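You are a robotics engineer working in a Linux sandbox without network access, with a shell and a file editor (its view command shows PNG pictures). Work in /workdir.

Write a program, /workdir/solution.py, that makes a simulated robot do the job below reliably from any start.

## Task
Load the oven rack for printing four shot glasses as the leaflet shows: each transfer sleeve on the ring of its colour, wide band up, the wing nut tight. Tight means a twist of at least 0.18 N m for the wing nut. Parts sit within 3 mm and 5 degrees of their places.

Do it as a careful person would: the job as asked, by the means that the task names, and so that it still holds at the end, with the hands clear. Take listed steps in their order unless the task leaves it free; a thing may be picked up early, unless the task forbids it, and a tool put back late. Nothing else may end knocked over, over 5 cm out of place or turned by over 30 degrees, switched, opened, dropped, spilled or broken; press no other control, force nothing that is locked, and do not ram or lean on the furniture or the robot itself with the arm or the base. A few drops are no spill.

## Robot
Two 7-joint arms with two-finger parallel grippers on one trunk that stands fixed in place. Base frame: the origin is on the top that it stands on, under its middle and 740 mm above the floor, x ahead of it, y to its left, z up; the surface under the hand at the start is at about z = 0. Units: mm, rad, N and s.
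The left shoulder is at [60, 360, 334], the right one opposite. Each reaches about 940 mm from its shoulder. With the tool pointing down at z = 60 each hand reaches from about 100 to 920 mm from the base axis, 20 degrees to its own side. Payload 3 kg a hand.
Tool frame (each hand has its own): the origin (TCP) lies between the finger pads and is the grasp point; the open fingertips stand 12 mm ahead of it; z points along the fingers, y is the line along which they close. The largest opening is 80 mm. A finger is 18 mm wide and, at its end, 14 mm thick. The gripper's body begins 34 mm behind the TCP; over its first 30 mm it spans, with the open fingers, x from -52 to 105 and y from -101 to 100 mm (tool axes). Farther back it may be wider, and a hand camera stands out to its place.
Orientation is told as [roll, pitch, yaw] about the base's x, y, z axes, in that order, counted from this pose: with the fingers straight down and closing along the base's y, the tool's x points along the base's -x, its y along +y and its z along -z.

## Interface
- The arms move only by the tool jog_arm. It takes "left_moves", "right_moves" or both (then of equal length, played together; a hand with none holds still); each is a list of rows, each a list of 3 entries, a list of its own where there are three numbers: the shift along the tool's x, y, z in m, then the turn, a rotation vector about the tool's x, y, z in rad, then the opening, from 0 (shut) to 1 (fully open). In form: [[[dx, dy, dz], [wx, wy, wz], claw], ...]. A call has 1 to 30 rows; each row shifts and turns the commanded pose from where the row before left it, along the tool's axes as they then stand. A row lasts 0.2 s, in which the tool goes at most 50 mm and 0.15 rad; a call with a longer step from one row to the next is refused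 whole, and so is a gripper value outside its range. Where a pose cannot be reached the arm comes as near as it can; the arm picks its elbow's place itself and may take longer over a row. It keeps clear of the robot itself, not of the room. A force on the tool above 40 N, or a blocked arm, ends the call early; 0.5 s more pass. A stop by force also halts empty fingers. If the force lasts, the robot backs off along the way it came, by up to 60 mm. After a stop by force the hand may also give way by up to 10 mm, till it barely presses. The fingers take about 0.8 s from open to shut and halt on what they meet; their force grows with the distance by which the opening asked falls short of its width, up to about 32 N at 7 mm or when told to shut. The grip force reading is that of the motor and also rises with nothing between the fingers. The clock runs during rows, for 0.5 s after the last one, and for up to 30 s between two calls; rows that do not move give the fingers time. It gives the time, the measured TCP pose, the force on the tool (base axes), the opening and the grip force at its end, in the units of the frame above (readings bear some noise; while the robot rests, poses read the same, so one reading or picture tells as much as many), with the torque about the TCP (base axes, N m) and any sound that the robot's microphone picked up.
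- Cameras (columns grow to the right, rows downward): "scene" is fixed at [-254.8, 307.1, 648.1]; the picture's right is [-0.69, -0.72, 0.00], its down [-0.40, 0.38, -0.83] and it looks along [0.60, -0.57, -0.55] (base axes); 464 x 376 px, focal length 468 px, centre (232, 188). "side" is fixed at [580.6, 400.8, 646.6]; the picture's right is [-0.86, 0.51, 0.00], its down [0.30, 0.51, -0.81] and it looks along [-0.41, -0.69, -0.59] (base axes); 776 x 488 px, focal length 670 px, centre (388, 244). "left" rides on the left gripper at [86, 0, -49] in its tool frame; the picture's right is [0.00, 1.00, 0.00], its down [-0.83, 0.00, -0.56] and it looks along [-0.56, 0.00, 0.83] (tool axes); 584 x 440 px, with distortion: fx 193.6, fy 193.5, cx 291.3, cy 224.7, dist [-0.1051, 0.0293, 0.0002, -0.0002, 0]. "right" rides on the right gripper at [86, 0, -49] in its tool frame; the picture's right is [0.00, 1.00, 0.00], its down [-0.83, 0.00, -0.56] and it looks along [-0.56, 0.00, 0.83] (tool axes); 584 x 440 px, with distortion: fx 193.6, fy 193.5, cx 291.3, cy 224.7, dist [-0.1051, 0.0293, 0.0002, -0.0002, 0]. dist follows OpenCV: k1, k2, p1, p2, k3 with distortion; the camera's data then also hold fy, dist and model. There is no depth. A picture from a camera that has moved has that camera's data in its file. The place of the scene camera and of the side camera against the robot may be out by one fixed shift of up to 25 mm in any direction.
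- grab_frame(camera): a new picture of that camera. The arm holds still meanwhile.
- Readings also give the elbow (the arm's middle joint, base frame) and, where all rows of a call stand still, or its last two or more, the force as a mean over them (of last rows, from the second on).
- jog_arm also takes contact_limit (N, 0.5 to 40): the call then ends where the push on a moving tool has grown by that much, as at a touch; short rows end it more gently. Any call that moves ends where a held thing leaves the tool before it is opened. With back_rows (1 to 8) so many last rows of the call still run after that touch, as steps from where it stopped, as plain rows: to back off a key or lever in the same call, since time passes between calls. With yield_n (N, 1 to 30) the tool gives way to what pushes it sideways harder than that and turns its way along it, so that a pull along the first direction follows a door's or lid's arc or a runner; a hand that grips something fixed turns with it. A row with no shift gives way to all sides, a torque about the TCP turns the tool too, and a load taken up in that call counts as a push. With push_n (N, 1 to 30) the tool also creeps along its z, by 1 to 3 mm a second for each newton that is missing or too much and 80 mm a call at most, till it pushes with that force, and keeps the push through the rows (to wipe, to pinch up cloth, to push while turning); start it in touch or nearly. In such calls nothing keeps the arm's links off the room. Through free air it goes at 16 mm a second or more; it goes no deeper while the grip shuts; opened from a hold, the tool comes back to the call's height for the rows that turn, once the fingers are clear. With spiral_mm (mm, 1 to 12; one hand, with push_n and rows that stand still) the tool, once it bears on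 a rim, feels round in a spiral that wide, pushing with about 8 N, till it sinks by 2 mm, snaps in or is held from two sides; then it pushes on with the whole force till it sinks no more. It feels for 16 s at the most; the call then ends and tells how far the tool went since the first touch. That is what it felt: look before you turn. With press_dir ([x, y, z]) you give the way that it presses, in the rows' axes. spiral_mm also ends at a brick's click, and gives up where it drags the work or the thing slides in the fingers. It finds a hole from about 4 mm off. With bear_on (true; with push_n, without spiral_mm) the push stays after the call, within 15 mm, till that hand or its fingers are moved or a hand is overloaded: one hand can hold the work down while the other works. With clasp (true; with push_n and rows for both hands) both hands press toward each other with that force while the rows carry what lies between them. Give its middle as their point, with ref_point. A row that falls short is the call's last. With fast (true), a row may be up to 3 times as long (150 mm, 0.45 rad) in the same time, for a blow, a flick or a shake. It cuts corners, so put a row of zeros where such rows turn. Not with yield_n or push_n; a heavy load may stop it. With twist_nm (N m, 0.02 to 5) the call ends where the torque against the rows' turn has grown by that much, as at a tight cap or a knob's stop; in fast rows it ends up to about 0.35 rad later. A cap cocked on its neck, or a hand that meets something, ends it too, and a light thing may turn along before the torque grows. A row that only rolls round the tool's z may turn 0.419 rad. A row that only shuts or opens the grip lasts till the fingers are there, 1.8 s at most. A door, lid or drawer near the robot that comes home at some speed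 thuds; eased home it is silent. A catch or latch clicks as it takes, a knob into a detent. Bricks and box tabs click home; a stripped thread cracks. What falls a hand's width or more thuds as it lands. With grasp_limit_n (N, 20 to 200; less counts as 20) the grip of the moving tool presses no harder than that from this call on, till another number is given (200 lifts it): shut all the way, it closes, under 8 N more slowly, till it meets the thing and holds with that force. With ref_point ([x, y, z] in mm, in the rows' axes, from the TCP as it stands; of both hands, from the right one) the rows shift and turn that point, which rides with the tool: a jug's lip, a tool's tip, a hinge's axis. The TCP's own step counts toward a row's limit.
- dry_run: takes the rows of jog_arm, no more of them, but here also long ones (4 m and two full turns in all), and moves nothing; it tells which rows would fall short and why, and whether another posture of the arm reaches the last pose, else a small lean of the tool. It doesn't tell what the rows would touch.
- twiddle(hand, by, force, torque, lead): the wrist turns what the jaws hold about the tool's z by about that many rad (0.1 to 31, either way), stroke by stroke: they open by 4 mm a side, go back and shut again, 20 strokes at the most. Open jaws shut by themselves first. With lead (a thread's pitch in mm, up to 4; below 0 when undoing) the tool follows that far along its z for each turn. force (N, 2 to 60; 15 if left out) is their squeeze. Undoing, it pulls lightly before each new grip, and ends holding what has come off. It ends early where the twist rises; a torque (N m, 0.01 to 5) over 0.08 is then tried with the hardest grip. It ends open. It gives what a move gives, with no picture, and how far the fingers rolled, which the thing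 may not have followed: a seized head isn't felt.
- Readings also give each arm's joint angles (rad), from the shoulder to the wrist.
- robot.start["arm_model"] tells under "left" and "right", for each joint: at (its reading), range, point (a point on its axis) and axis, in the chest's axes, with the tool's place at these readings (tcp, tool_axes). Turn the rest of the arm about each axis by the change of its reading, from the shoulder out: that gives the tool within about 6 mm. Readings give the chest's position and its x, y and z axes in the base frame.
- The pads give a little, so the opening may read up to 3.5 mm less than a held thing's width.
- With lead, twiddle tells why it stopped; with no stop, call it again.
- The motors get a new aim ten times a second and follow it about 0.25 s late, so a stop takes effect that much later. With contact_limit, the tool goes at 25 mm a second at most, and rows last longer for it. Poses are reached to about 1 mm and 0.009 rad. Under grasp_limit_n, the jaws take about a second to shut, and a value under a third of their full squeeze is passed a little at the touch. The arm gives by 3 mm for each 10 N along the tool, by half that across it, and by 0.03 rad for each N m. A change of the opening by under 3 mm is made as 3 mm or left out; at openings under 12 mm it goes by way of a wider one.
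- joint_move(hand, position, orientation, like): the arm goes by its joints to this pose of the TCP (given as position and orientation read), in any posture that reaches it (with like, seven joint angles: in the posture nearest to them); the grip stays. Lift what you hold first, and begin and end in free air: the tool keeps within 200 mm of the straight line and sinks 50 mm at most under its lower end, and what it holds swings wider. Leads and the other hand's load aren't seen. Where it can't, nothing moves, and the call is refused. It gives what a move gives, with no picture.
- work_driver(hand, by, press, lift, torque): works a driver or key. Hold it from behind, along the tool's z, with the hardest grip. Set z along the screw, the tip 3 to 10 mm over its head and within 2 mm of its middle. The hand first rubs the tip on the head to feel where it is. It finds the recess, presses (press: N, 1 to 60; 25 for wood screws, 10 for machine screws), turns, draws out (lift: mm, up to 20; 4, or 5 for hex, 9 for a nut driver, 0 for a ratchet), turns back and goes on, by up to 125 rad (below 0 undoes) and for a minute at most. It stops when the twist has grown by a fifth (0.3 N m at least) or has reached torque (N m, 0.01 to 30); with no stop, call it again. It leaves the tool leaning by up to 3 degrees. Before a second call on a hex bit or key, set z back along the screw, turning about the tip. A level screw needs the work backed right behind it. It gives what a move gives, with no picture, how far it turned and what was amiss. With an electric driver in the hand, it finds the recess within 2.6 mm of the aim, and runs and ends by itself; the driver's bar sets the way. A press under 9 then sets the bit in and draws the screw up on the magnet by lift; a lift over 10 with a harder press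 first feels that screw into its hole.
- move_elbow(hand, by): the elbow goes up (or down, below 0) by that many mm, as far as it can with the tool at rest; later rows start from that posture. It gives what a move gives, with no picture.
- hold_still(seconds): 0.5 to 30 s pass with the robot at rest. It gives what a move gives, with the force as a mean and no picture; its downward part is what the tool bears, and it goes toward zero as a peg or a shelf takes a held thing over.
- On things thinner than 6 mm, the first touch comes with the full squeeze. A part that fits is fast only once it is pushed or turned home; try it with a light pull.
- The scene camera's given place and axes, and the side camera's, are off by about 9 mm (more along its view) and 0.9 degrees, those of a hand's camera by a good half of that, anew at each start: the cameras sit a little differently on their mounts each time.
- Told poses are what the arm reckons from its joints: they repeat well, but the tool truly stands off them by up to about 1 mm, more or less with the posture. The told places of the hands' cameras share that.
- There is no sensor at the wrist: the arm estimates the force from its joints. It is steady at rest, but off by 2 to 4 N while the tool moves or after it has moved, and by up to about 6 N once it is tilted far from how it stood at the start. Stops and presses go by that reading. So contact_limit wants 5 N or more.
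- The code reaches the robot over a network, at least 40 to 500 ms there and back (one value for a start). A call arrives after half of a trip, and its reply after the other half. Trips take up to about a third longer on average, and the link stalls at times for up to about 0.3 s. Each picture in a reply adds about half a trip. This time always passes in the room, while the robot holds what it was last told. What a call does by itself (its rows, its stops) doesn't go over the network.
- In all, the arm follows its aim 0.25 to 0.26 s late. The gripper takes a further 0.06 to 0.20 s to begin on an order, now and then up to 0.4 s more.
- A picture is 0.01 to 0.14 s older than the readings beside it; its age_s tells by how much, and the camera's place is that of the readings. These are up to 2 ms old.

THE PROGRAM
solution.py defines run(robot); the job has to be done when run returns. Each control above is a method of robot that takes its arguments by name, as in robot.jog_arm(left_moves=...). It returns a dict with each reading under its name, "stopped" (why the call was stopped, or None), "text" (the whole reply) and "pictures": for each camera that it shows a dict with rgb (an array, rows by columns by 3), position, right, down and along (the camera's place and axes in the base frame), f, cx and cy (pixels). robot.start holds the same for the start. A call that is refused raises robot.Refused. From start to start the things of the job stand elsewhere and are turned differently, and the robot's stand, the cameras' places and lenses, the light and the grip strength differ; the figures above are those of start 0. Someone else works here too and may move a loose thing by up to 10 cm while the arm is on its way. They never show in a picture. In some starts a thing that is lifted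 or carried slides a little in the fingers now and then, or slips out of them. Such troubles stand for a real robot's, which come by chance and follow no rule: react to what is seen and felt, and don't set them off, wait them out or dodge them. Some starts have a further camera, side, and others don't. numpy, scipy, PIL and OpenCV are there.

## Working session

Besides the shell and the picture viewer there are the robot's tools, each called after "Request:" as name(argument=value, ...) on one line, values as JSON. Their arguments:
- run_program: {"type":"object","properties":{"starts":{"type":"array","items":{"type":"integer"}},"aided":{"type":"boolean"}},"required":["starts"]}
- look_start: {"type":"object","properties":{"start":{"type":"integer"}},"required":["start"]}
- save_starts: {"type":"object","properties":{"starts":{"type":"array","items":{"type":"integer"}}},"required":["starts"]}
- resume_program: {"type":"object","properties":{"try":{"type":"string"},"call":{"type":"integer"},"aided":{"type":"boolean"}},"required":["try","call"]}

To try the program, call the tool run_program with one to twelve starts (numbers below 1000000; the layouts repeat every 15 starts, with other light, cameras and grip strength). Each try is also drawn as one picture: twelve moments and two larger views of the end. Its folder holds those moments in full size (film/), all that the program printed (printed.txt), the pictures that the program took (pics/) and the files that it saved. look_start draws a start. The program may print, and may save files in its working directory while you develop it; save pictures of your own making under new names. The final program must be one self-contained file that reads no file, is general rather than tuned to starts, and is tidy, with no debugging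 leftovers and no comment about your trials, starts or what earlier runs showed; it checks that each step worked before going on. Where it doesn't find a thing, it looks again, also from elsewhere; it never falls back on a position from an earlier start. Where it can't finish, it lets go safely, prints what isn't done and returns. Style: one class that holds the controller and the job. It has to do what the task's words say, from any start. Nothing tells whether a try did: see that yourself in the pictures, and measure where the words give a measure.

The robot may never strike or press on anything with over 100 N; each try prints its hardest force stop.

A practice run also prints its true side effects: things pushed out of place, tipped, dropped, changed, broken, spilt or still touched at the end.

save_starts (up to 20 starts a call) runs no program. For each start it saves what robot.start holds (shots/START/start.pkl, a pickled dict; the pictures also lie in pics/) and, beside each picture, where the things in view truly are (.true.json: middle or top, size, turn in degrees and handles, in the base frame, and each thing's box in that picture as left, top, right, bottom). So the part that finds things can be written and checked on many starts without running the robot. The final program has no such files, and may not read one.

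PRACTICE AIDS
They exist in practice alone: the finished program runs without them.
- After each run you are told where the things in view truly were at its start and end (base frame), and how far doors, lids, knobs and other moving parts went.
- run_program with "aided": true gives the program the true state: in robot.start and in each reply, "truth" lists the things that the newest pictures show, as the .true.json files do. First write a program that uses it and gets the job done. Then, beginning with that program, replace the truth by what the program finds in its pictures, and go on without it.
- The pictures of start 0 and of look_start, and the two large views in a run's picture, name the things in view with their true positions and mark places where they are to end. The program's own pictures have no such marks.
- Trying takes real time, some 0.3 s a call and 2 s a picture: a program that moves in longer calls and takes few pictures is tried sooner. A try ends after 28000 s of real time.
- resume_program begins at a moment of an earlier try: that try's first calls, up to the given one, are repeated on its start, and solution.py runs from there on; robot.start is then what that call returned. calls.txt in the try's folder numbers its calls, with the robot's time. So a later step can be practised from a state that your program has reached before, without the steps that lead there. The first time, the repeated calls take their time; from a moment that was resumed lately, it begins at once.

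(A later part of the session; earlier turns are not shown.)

View /workdir/tmp/m_scene.png

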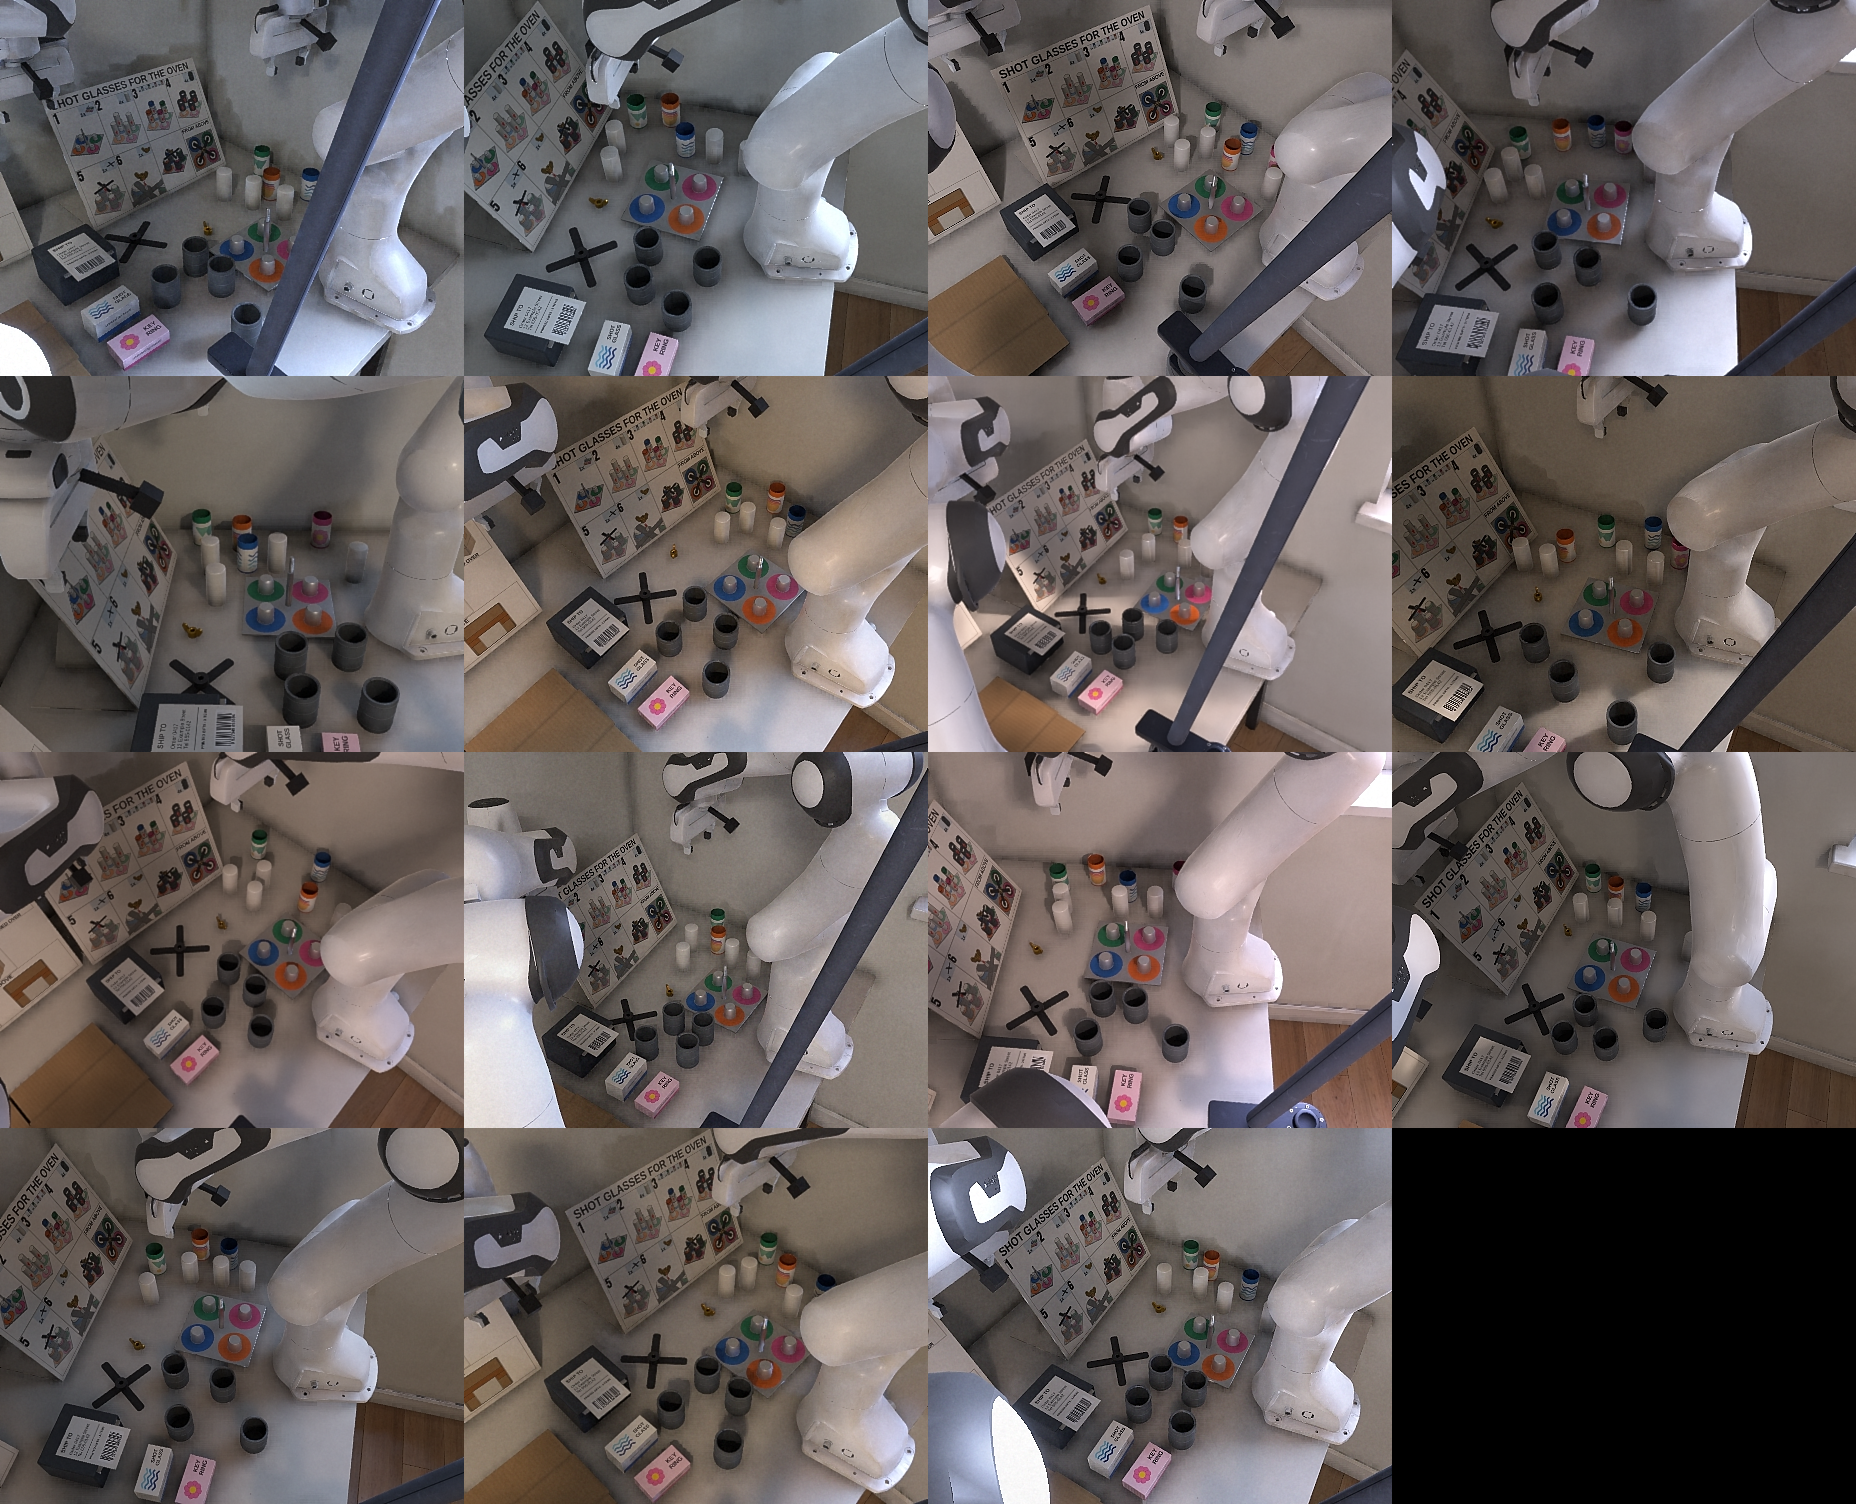

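View /workdir/tmp/m_right.png

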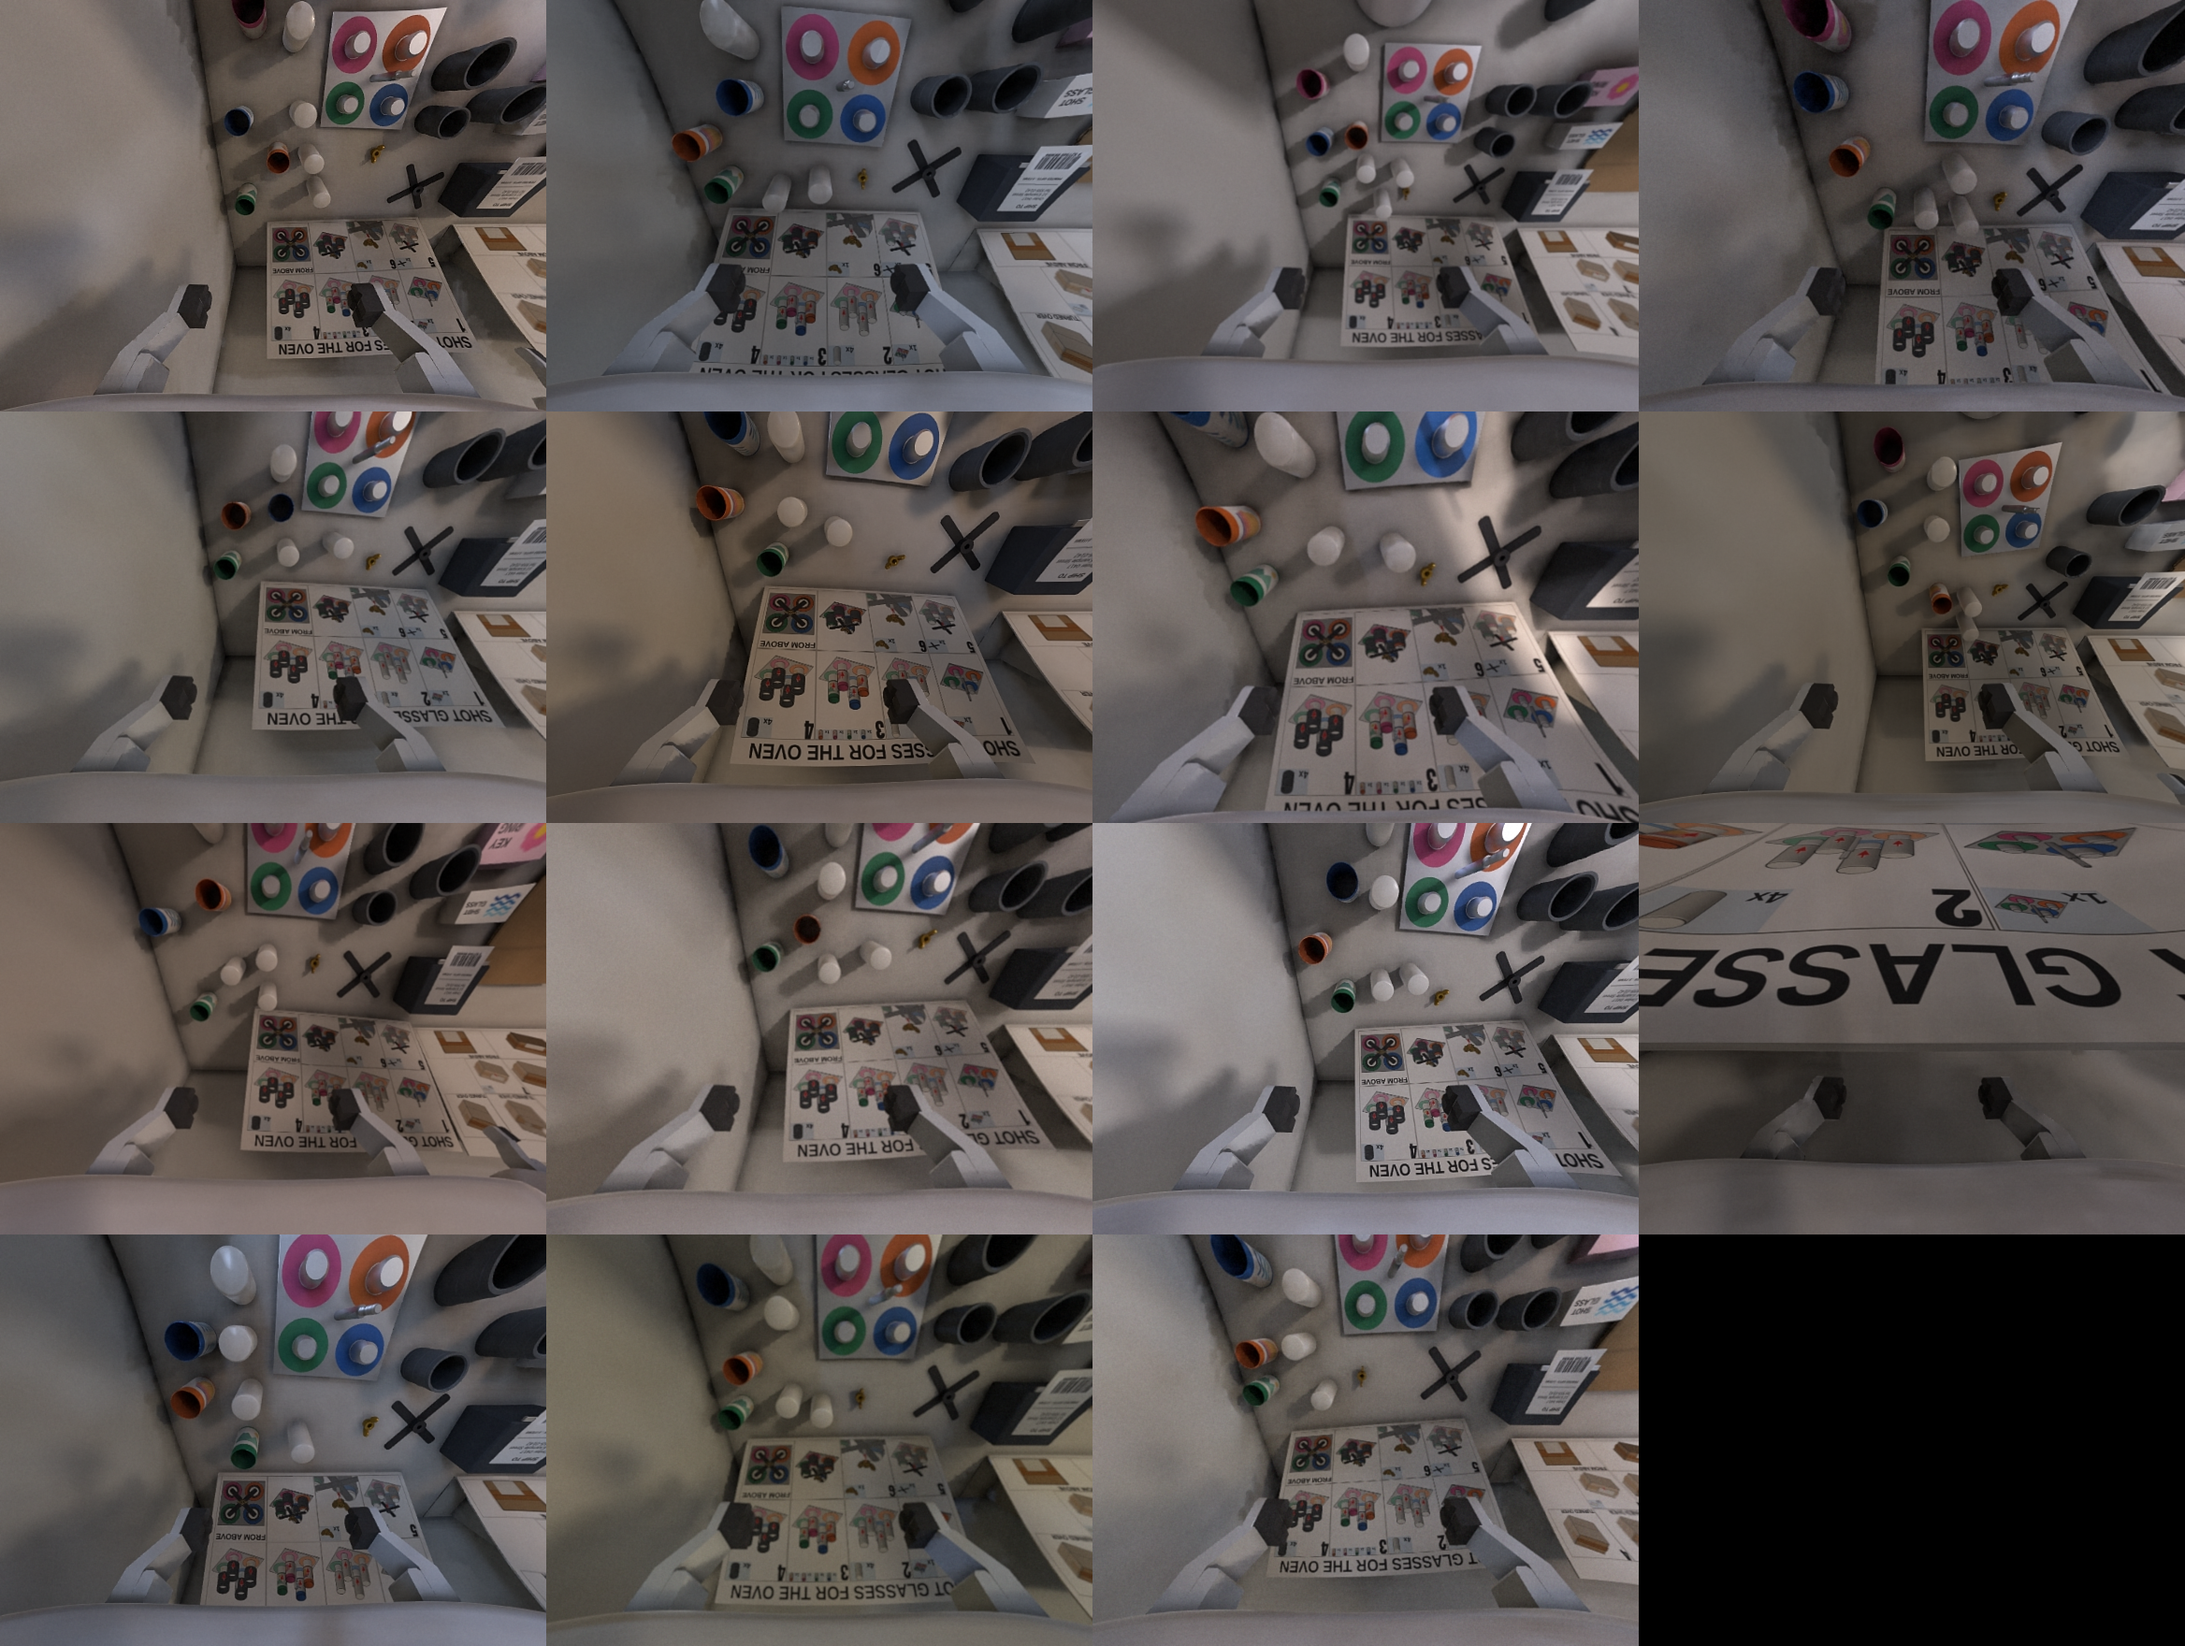

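```bash
cd /workdir; python3 -c "
import pickle,numpy as np
np.set_printoptions(precision=3,suppress=True,linewidth=200)
for s in range(15):
    d=pickle.load(open(f'shots/{s}/start.pkl','rb'))
    p=d['pictures']['right']
    print(s,p['position']-np.array(d['right_position']),p['along'],p['f'],p['fy'],p['cx'],p['cy'],p['dist'],p['model'],p['rgb'].shape, d['right_joint angles'])
for s in range(15):
    d=pickle.load(open(f'shots/{s}/start.pkl','rb'))
    for c in ('scene','side'):
        p=d['pictures'][c]
        print(s,c,p['position'],p['along'],p['f'],p['rgb'].shape, p.get('dist'))
"
python3 -c "
from PIL import Image
ims=[Image.open(f'/workdir/shots/{s}/pics/000_side.png') for s in range(15)]
W,H=776,488
m=Image.new('RGB',(W*3,H*5))
for i,im in enumerate(ims): m.paste(im,((i%3)*W,(i//3)*H))
m.save('/workdir/tmp/m_side.png')
im=Image.open('/workdir/shots/5/pics/000_right.png').crop((190,170,530,400)).rotate(180).resize((1360,920),Image.LANCZOS); im.save('/workdir/tmp/leaf.png')
"
```

```text
0 [-86.3  -0.6  50.2] [ 0.561  0.    -0.828] 193.6 193.5 291.3 224.7 [-0.105  0.029  0.    -0.     0.   ] radial (440, 584, 3) [-0.325, -0.787, -0.005, 2.74, -0.003, 1.189, -0.328]
1 [-86.9   0.2  50.2] [ 0.564  0.    -0.826] 193.6 193.5 291.3 224.7 [-0.105  0.029  0.    -0.     0.   ] radial (440, 584, 3) [-0.295, -0.651, 0.08, 2.824, 0.059, 0.967, -0.265]
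2 [-86.4   0.1  49.9] [ 0.562 -0.    -0.827] 193.6 193.5 291.3 224.7 [-0.105  0.029  0.    -0.     0.   ] radial (440, 584, 3) [0.038, -0.986, -0.171, 2.803, -0.147, 1.319, -0.021]
3 [-86.3  -0.4  49.8] [ 0.562 -0.    -0.827] 193.6 193.5 291.3 224.7 [-0.105  0.029  0.    -0.     0.   ] radial (440, 584, 3) [-0.511, -0.602, 0.082, 2.847, 0.059, 0.895, -0.482]
4 [-86.    0.6  50.4] [ 0.563  0.002 -0.827] 193.6 193.5 291.3 224.7 [-0.105  0.029  0.    -0.     0.   ] radial (440, 584, 3) [-0.471, -0.431, -0.003, 2.459, -0.002, 1.114, -0.475]
5 [-85.6  -0.2  50. ] [ 0.561 -0.001 -0.828] 193.6 193.5 291.3 224.7 [-0.105  0.029  0.    -0.     0.   ] radial (440, 584, 3) [-0.347, -0.372, 0.01, 2.532, 0.002, 0.981, -0.34]
6 [-85.4  -0.1  50. ] [ 0.561 -0.001 -0.828] 193.6 193.5 291.3 224.7 [-0.105  0.029  0.    -0.     0.   ] radial (440, 584, 3) [-0.293, -0.405, 0.042, 2.705, 0.023, 0.84, -0.269]
7 [-85.6   0.   49.5] [ 0.565 -0.    -0.825] 193.6 193.5 291.3 224.7 [-0.105  0.029  0.    -0.     0.   ] radial (440, 584, 3) [-0.339, -0.845, -0.04, 2.744, -0.03, 1.239, -0.353]
8 [-86.    0.5  49.6] [ 0.564 -0.003 -0.826] 193.6 193.5 291.3 224.7 [-0.105  0.029  0.    -0.     0.   ] radial (440, 584, 3) [-0.195, -0.609, -0.009, 2.595, -0.005, 1.154, -0.199]
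9 [-86.6   0.2  50.1] [ 0.562  0.    -0.827] 193.6 193.5 291.3 224.7 [-0.105  0.029  0.    -0.     0.   ] radial (440, 584, 3) [-0.461, -0.44, -0.003, 2.512, -0.002, 1.072, -0.464]
10 [-86.6   0.5  50.1] [ 0.563 -0.001 -0.826] 193.6 193.5 291.3 224.7 [-0.105  0.029  0.    -0.     0.   ] radial (440, 584, 3) [-0.518, -0.496, 0.023, 2.599, 0.016, 1.038, -0.504]
11 [-86.4  -0.6  49.6] [ 0.562 -0.001 -0.827] 193.6 193.5 291.3 224.7 [-0.105  0.029  0.    -0.     0.   ] radial (440, 584, 3) [-0.016, 0.349, 0.017, 1.84, -0.007, 0.953, 0.005]
12 [-86.7  -0.4  50. ] [ 0.562  0.001 -0.827] 193.6 193.5 291.3 224.7 [-0.105  0.029  0.    -0.     0.   ] radial (440, 584, 3) [-0.449, -0.562, 0.056, 2.847, 0.038, 0.857, -0.428]
13 [-85.3   0.6  50. ] [ 0.562  0.001 -0.827] 193.6 193.5 291.3 224.7 [-0.105  0.029  0.    -0.     0.   ] radial (440, 584, 3) [-0.347, -0.606, 0.026, 2.723, 0.017, 1.023, -0.337]
14 [-85.7   0.9  50.1] [ 0.562 -0.    -0.827] 193.6 193.5 291.3 224.7 [-0.105  0.029  0.    -0.     0.   ] radial (440, 584, 3) [-0.171, -0.616, -0.007, 2.639, -0.005, 1.121, -0.173]
0 scene [-254.8  307.1  648.1] [ 0.605 -0.575 -0.551] 467.7 (376, 464, 3) None
0 side [580.6 400.8 646.6] [-0.413 -0.694 -0.59 ] 670.4 (488, 776, 3) None
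1 scene [ 83.3 193.6 849.6] [ 0.153 -0.586 -0.796] 516.5 (376, 464, 3) None
1 side [-403.4  475.1 1426.7] [ 0.4   -0.482 -0.78 ] 670.4 (488, 776, 3) None
2 scene [-148.6  230.   829.2] [ 0.476 -0.426 -0.769] 456.1 (376, 464, 3) None
2 side [-472.6  631.3 1373.4] [ 0.446 -0.514 -0.733] 670.4 (488, 776, 3) None
3 scene [ 93.2 219.9 783.6] [ 0.079 -0.654 -0.752] 459.7 (376, 464, 3) None
3 side [-376.1  551.9 1354. ] [ 0.384 -0.544 -0.746] 670.4 (488, 776, 3) None
4 scene [355.1 349.7 620.9] [ 0.015 -0.822 -0.569] 516.5 (376, 464, 3) None
4 side [-375.5  468.9  800.7] [ 0.565 -0.637 -0.524] 670.4 (488, 776, 3) None
5 scene [-41.2 151.4 830.3] [ 0.401 -0.474 -0.783] 448.0 (376, 464, 3) None
5 side [-286.7  586.8 1389. ] [ 0.347 -0.558 -0.754] 670.4 (488, 776, 3) None
6 scene [-258.1  454.7  945.2] [ 0.408 -0.644 -0.647] 516.5 (376, 464, 3) None
6 side [407.  306.6 725.4] [-0.089 -0.699 -0.71 ] 670.4 (488, 776, 3) None
7 scene [-68.8 302.2 786.6] [ 0.297 -0.648 -0.701] 470.2 (376, 464, 3) None
7 side [-144.7   41.  1326.8] [ 0.336 -0.214 -0.917] 670.4 (488, 776, 3) None
8 scene [-15.1  79.3 882.9] [ 0.358 -0.389 -0.849] 432.9 (376, 464, 3) None
8 side [-232.7  460.4 1490.8] [ 0.322 -0.475 -0.819] 670.4 (488, 776, 3) None
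9 scene [-190.9  461.6  915.5] [ 0.42  -0.665 -0.617] 516.5 (376, 464, 3) None
9 side [448.8 279.8 697.1] [-0.146 -0.685 -0.714] 670.4 (488, 776, 3) None
10 scene [148.4 255.5 868.4] [ 0.058 -0.622 -0.781] 468.8 (376, 464, 3) None
10 side [-333.1  582.1 1434.8] [ 0.359 -0.544 -0.758] 670.4 (488, 776, 3) None
11 scene [ 89.2 103.3 846.7] [ 0.203 -0.556 -0.806] 411.0 (376, 464, 3) None
11 side [-135.   594.6 1374.2] [ 0.296 -0.585 -0.755] 670.4 (488, 776, 3) None
12 scene [ 98.3 167.7 911.5] [ 0.127 -0.551 -0.825] 477.6 (376, 464, 3) None
12 side [ -29.9  587.6 1519.7] [ 0.235 -0.529 -0.815] 670.4 (488, 776, 3) None
13 scene [-75.7 154.4 838.1] [ 0.451 -0.457 -0.766] 488.8 (376, 464, 3) None
13 side [-336.2  571.  1404.2] [ 0.358 -0.545 -0.758] 670.4 (488, 776, 3) None
14 scene [ 24.8 229.5 791.3] [ 0.352 -0.586 -0.73 ] 432.3 (376, 464, 3) None
14 side [ 171.3 -462.1 1037.4] [ 0.23   0.145 -0.962] 510.9 (488, 776, 3) None
```

View /workdir/tmp/m_side.png

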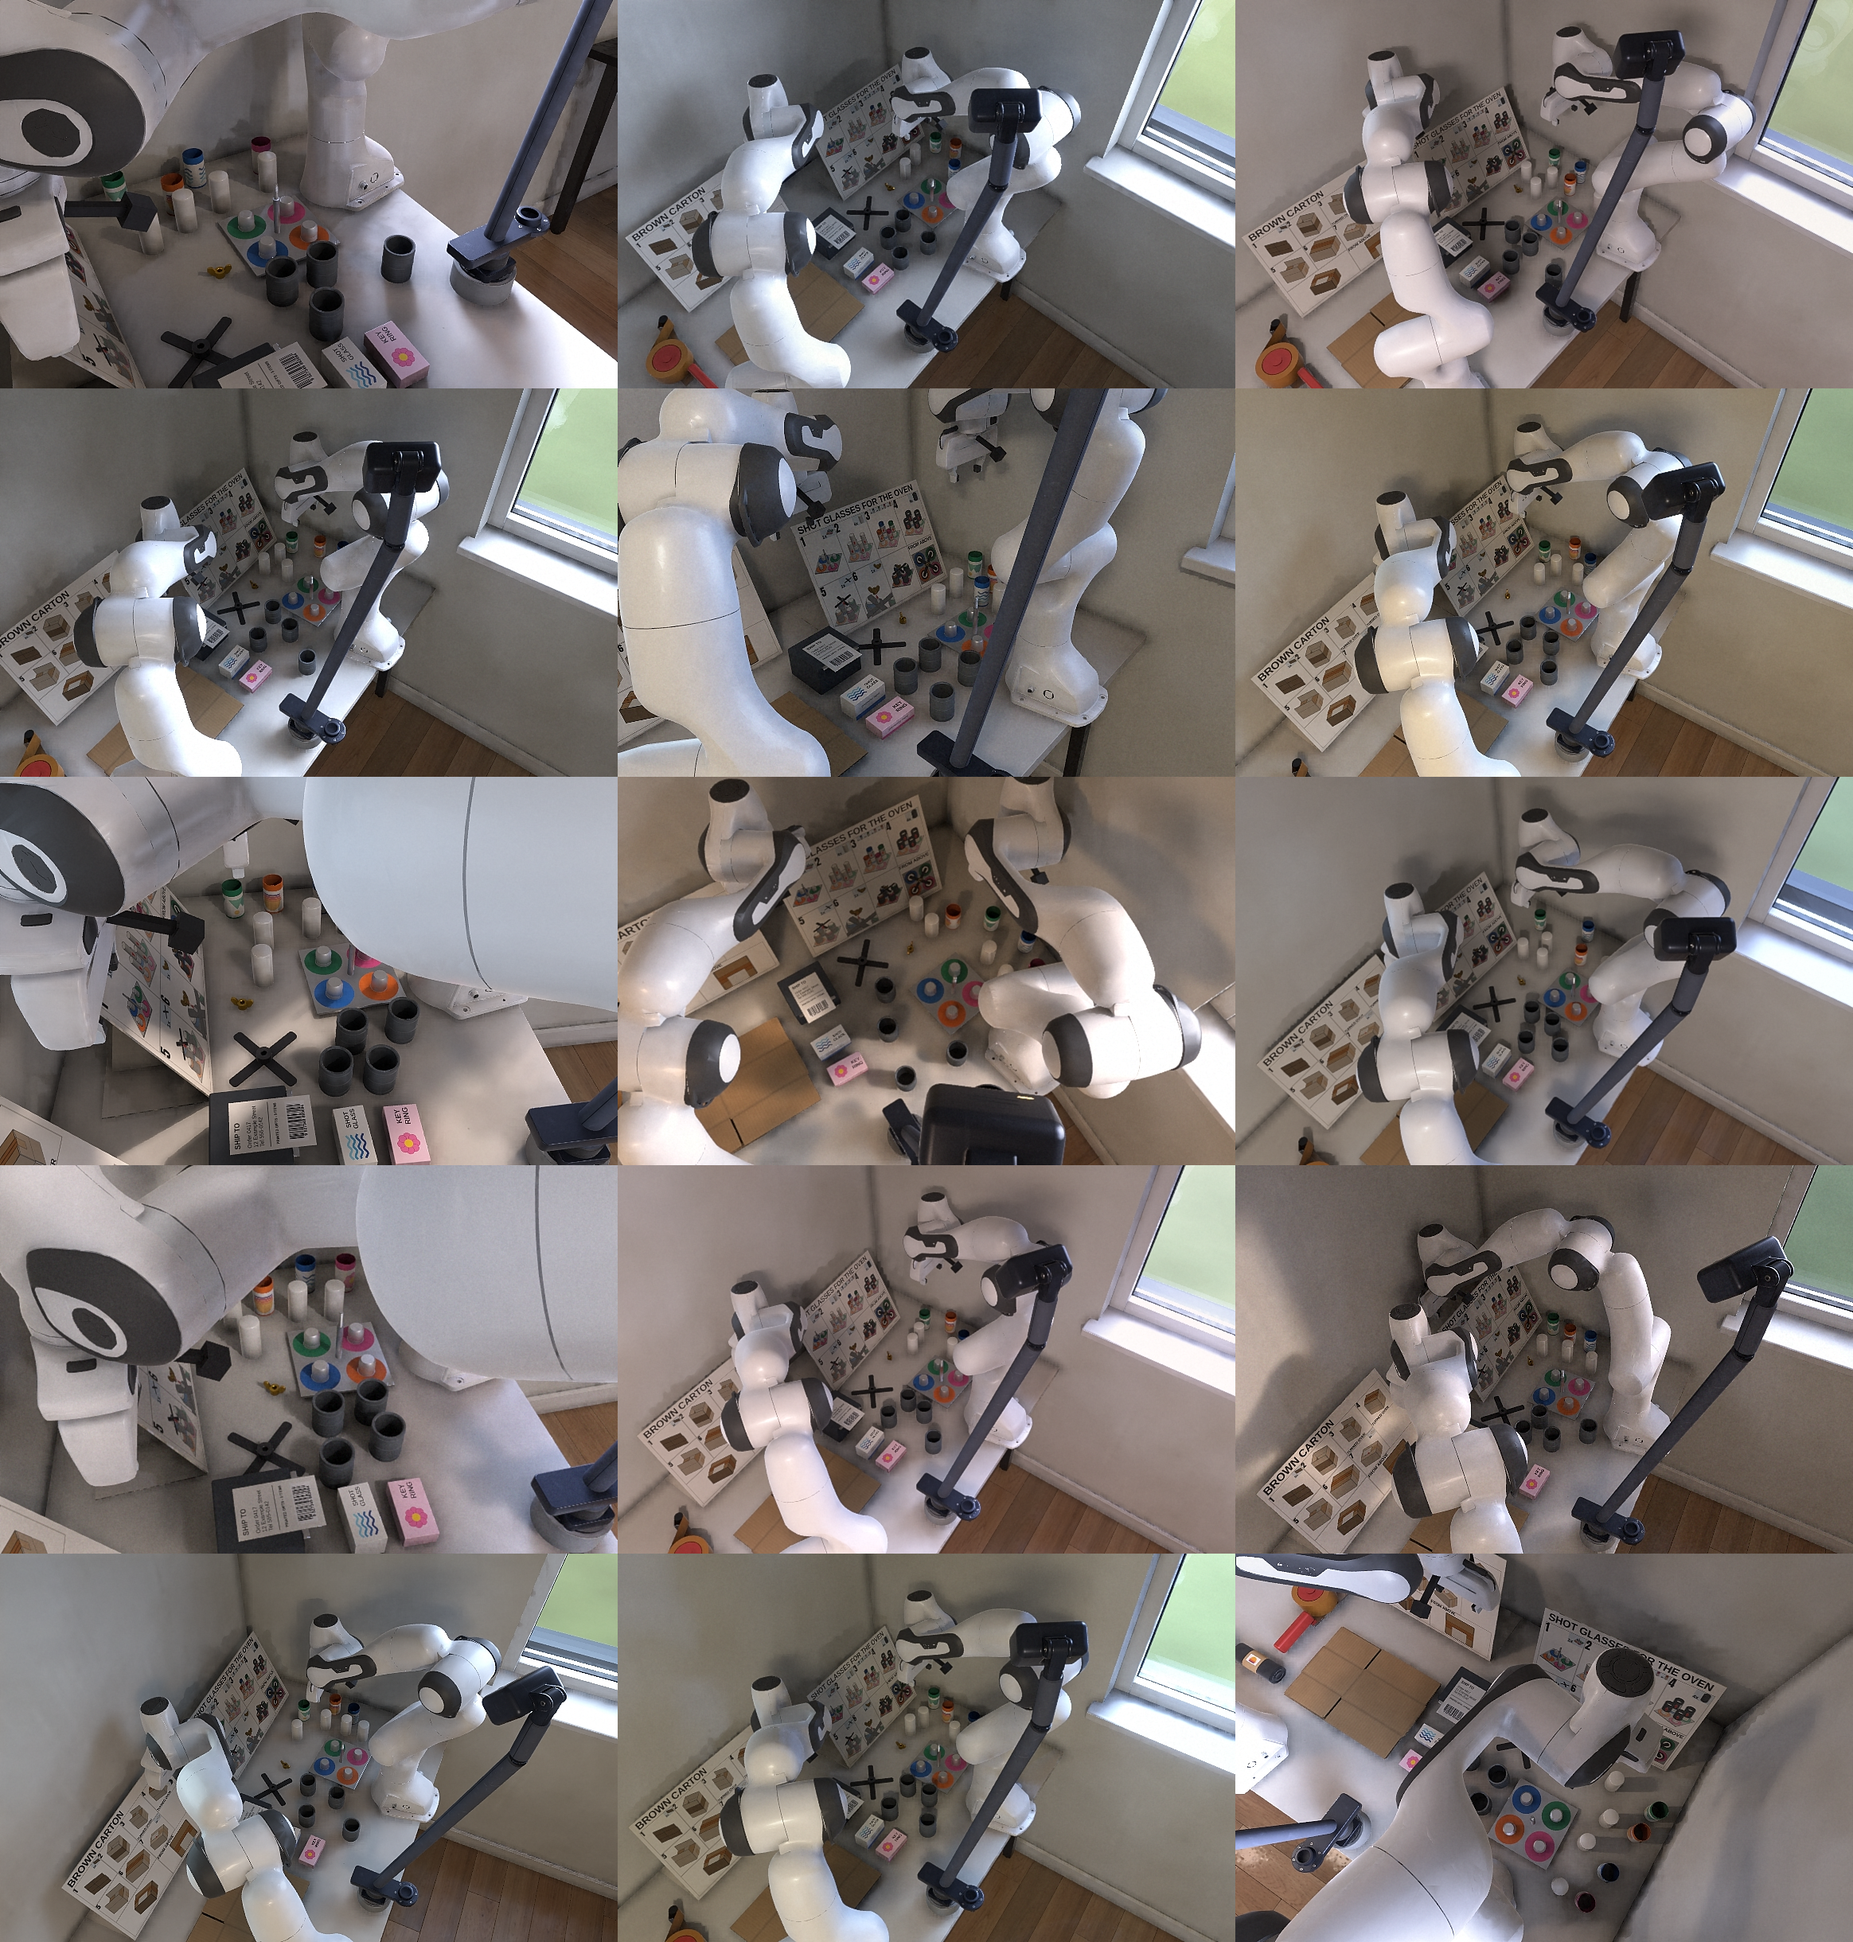

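View /workdir/tmp/leaf.png

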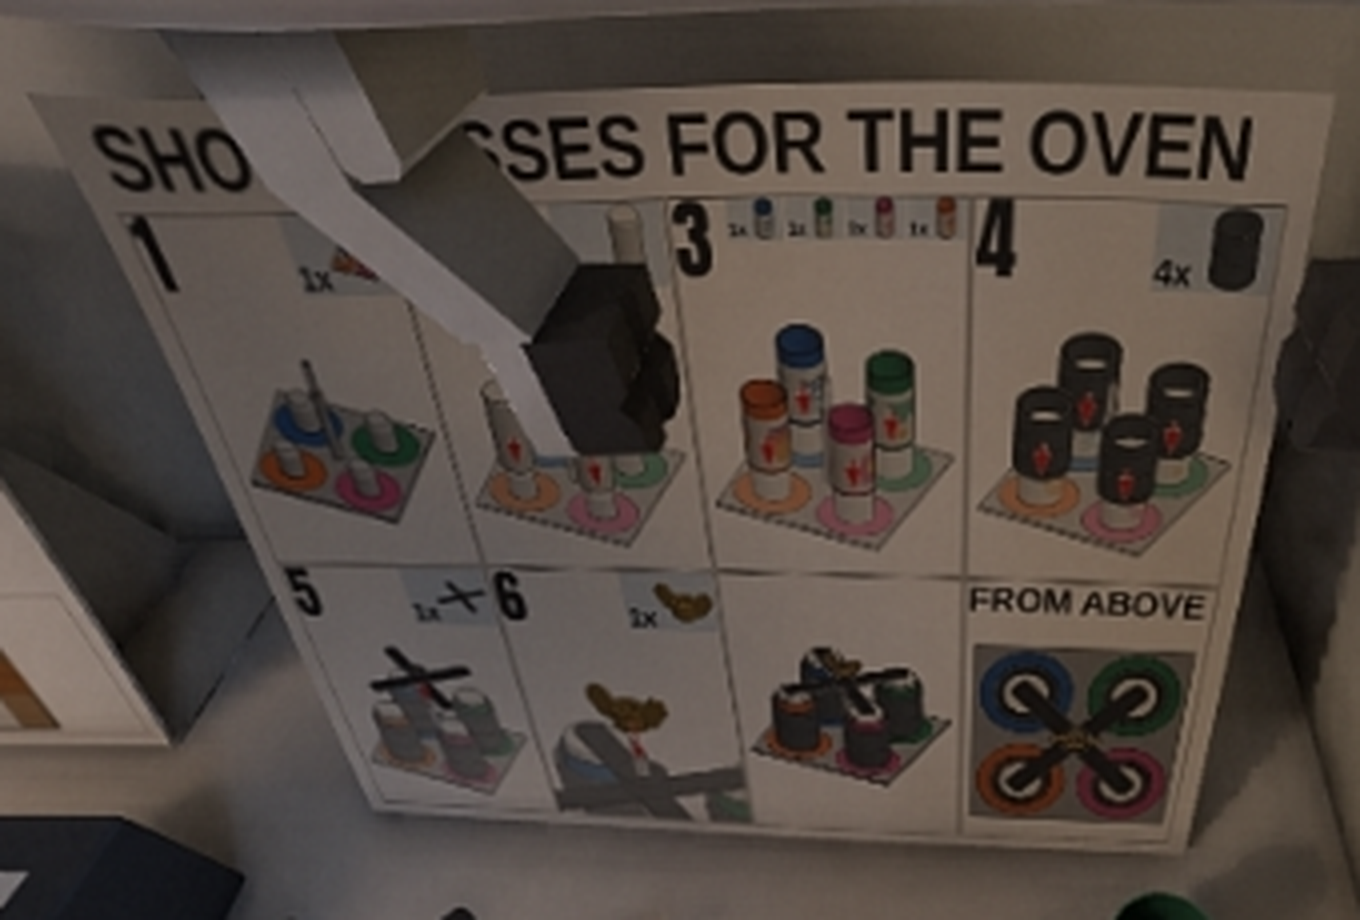

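Request:
look_start(start=1)

```text
t: 0.0
left_position: [532.5, -42.6, 343.7]
left_orientation: [0.0, -0.002, 0.0]
left_force: [0.0, 0.0, 0.0]
left_wrist_torque: [0.0, 0.0, 0.0]
left_width: 79.9
left_finger_force: 0.1
left_joint angles: [0.634, 0.213, 0.079, 1.763, -0.019, 1.166, 0.719]
left_elbow: [174.9, 268.0, 625.9]
right_position: [378.4, -429.9, 278.3]
right_orientation: [0.0, -0.002, 0.002]
right_force: [0.0, 0.0, 0.0]
right_wrist_torque: [0.0, 0.0, 0.0]
right_width: 79.9
right_finger_force: 0.0
right_joint angles: [-0.295, -0.651, 0.08, 2.824, 0.059, 0.967, -0.265]
right_elbow: [-59.0, -316.9, 635.0]
chest position: [0.0, 0.0, 333.9]
chest axes: [[1.0, 0.0004, 0.0], [-0.0004, 1.0, 0.0], [0.0, 0.0, 1.0]]
pictures: runs/002_start1/pics/000_scene.png, runs/002_start1/pics/000_right.png, runs/002_start1/pics/000_left.png, runs/002_start1/pics/000_side.png
```

View /workdir/runs/002_start1/pics/000_right.png

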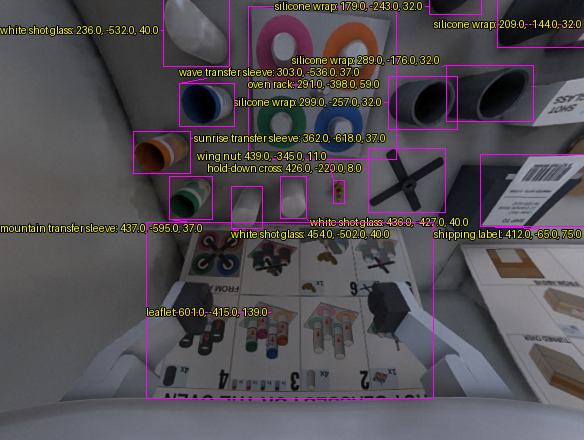

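```bash
cd /workdir; python3 -c "
import pickle,numpy as np
np.set_printoptions(precision=3,suppress=True,linewidth=200)
d=pickle.load(open('shots/0/start.pkl','rb'))
for h in ('left','right'):
    m=d['arm_model'][h]
    for k,v in m.items(): print(h,k,np.array(v))
"
```

```text
left at [ 0.504  0.37   0.094  1.662 -0.038  1.112  0.608]
left range [[-2.862  2.862]
 [-1.728  1.728]
 [-2.862  2.862]
 [ 0.105  3.037]
 [-2.862  2.862]
 [-0.576  3.124]
 [-3.648  2.077]]
left point [[ 60.  360.    0. ]
 [ 60.  360.    0. ]
 [160.2 304.7 294.6]
 [223.5 261.  264.9]
 [537.6  45.9 168.3]
 [537.6  45.9 168.3]
 [609.7  -4.3  61.2]]
left axis [[ 0.     0.    -1.   ]
 [ 0.483  0.876  0.   ]
 [-0.317  0.175 -0.932]
 [ 0.557  0.83  -0.034]
 [-0.735  0.512  0.444]
 [ 0.572  0.821  0.   ]
 [ 0.001 -0.001  1.   ]]
left slides [False False False False False False False]
left tcp [609.6  -4.2 -38.8]
left tool_axes [[-1.     0.001  0.001]
 [ 0.001  1.     0.001]
 [-0.001  0.001 -1.   ]]
right at [-0.325 -0.787 -0.005  2.74  -0.004  1.189 -0.328]
right range [[-2.862  2.862]
 [-1.728  1.728]
 [-2.862  2.862]
 [ 0.105  3.037]
 [-2.862  2.862]
 [-0.576  3.124]
 [-3.648  2.077]]
right point [[  60.  -360.     0. ]
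 [  60.  -360.     0. ]
 [-152.1 -288.5  223.1]
 [ -97.1 -307.5  281.5]
 [ 269.3 -432.4  215. ]
 [ 269.3 -432.4  215. ]
 [ 352.6 -460.7  108. ]]
right axis [[ 0.     0.     1.   ]
 [ 0.32   0.948  0.   ]
 [-0.671  0.226  0.706]
 [ 0.323  0.946  0.004]
 [ 0.879 -0.298 -0.373]
 [ 0.322  0.947  0.   ]
 [-0.     0.    -1.   ]]
right slides [False False False False False False False]
right tcp [ 352.6 -460.6    8. ]
right tool_axes [[-1. -0.  0.]
 [-0.  1.  0.]
 [-0.  0. -1.]]
```

```bash
mkdir -p /workdir/dev; cd /workdir/dev; cat > kin.py <<'EOF'
import numpy as np, pickle, json, glob
from scipy.spatial.transform import Rotation as Rot
np.set_printoptions(precision=3,suppress=True,linewidth=200)
DOWN=np.diag([-1.,1.,-1.])
def rv(v): return Rot.from_rotvec(v).as_matrix()
def poe(m,q,chest=np.array([0,0,334.])):
    R=np.eye(3); t=np.zeros(3); pts=[];axs=[]
    for i in range(7):
        p=np.array(m['point'][i]); a=np.array(m['axis'][i]); a=a/np.linalg.norm(a)
        pts.append(R@p+t+chest); axs.append(R@a)
        Ri=rv(a*(q[i]-m['at'][i])); t=R@(p-Ri@p)+t; R=R@Ri
    return R@np.array(m['tcp'])+t+chest, R@np.array(m['tool_axes']).T, np.array(pts), np.array(axs)
LO=np.array([-2.862,-1.728,-2.862,0.105,-2.862,-0.576,-3.648]);HI=np.array([2.862,1.728,2.862,3.037,2.862,3.124,2.077])
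def Rz(a): c,s=np.cos(a),np.sin(a); return np.array([[c,-s,0],[s,c,0],[0,0,1]])
def Ry(a): c,s=np.cos(a),np.sin(a); return np.array([[c,0,s],[0,1,0],[-s,0,c]])
def Rx(a): c,s=np.cos(a),np.sin(a); return np.array([[1,0,0],[0,c,-s],[0,s,c]])
S=np.array([60,-360,334.])
def fk(q):
    R3=Rz(q[0])@Ry(q[1])@Rz(q[2]); e=S+R3@[82.5,0,316]
    R4=R3@Ry(q[3]); w=e+R4@[-82.5,0,384]
    R6=R4@Rz(q[4])@Ry(q[5]); R7=R6@Rz(q[6])
    p=w+R6@[-88,0,207]
    return p,R7,e,w
def ik(p,R,q7):
    R6=R@Rz(-q7); w=p-R6@[-88,0,207]; d=w-S; L=np.linalg.norm(d)
    a=np.hypot(82.5,316);b=np.hypot(82.5,384)
    c=(L*L-a*a-b*b)/(2*a*b)
    if abs(c)>1: return []
    q4=np.arccos(c)+np.arctan2(82.5,316)+np.arctan2(82.5,384)
    d4=Ry(-q4)@[82.5,0,316]+[-82.5,0,384]   # d in frame 4
    d6=R6.T@d
    # Rz(q5)Ry(q6) d6 = d4
    rho=np.hypot(d6[0],d6[2])
    if abs(d4[2])>rho: return []
    out=[]
    for sg in (1,-1):
        q6=np.arctan2(-d6[0],d6[2])+sg*np.arccos(d4[2]/rho)
        q6=(q6+1.5)%(2*np.pi)-1.5
        v=Ry(q6)@d6
        q5=np.arctan2(d4[1],d4[0])-np.arctan2(v[1],v[0]); q5=(q5+np.pi)%(2*np.pi)-np.pi
        R3=R6@Ry(-q6)@Rz(-q5)@Ry(-q4)
        for s2 in (1,-1):
            q2=s2*np.arccos(np.clip(R3[2,2],-1,1)); q1=np.arctan2(s2*R3[1,2],s2*R3[0,2]); q3=np.arctan2(s2*R3[2,1],-s2*R3[2,0])
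            q=np.array([q1,q2,q3,q4,q5,q6,q7])
            if (q>=LO).all() and (q<=HI).all(): out.append(q)
    return out
def things(s):
    seen={}
    for f in glob.glob(f'/workdir/shots/{s}/pics/*.true.json'):
        for t in json.load(open(f))['things']: seen[(t['name'],tuple(t['centre']))]=t
    return list(seen.values())
if __name__=='__main__':
    for s in (0,3,11):
        d=pickle.load(open(f'/workdir/shots/{s}/start.pkl','rb'))
        m=d['arm_model']['right']
        q=np.array(m['at'])+np.random.randn(7)*.3
        print(poe(m,q)[0],fk(q)[0]); print(np.abs(poe(m,q)[1]-fk(q)[1]).max())
        m=d['arm_model']['left']
        q=np.array(m['at'])+np.random.randn(7)*.3
        M=np.diag([1,-1,1]); print(poe(m,q)[0],M@fk(q)[0]); print(np.abs(poe(m,q)[1]-M@fk(q)[1]@M).max())
        p,R,_,_=fk(q); print(q,ik(p,R,q[6]))
EOF
python3 kin.py
```

```text
[ 342.886 -372.65   365.266] [ 342.941 -372.676  365.237]
0.0001444495071911689
[502.275 -67.01  255.888] [502.343 -66.999 255.81 ]
0.00013410212428233148
[0.506 0.441 0.145 1.667 0.424 1.349 1.203] [array([0.506, 0.441, 0.145, 1.667, 0.424, 1.349, 1.203])]
[ 507.613 -593.315  564.443] [ 507.553 -593.38   564.379]
0.0001463300740202067
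[ 67.317 -81.347 319.441] [ 67.365 -81.328 319.4  ]
0.00010349310170532436
[ 1.115 -0.202  0.506  2.278 -0.141  1.259  0.136] [array([-2.027,  0.202, -2.636,  2.278, -0.141,  1.259,  0.136]), array([ 1.115, -0.202,  0.506,  2.278, -0.141,  1.259,  0.136])]
[ 661.094 -319.46   -83.269] [ 661.151 -319.605  -83.232]
0.00016290874188371052
[597.31  128.651 278.169] [597.257 128.622 278.099]
6.125044316881989e-05
[ 0.405  0.252  0.165  1.9   -0.606  1.228  0.533] [array([ 0.405,  0.252,  0.165,  1.9  , -0.606,  1.228,  0.533])]
```

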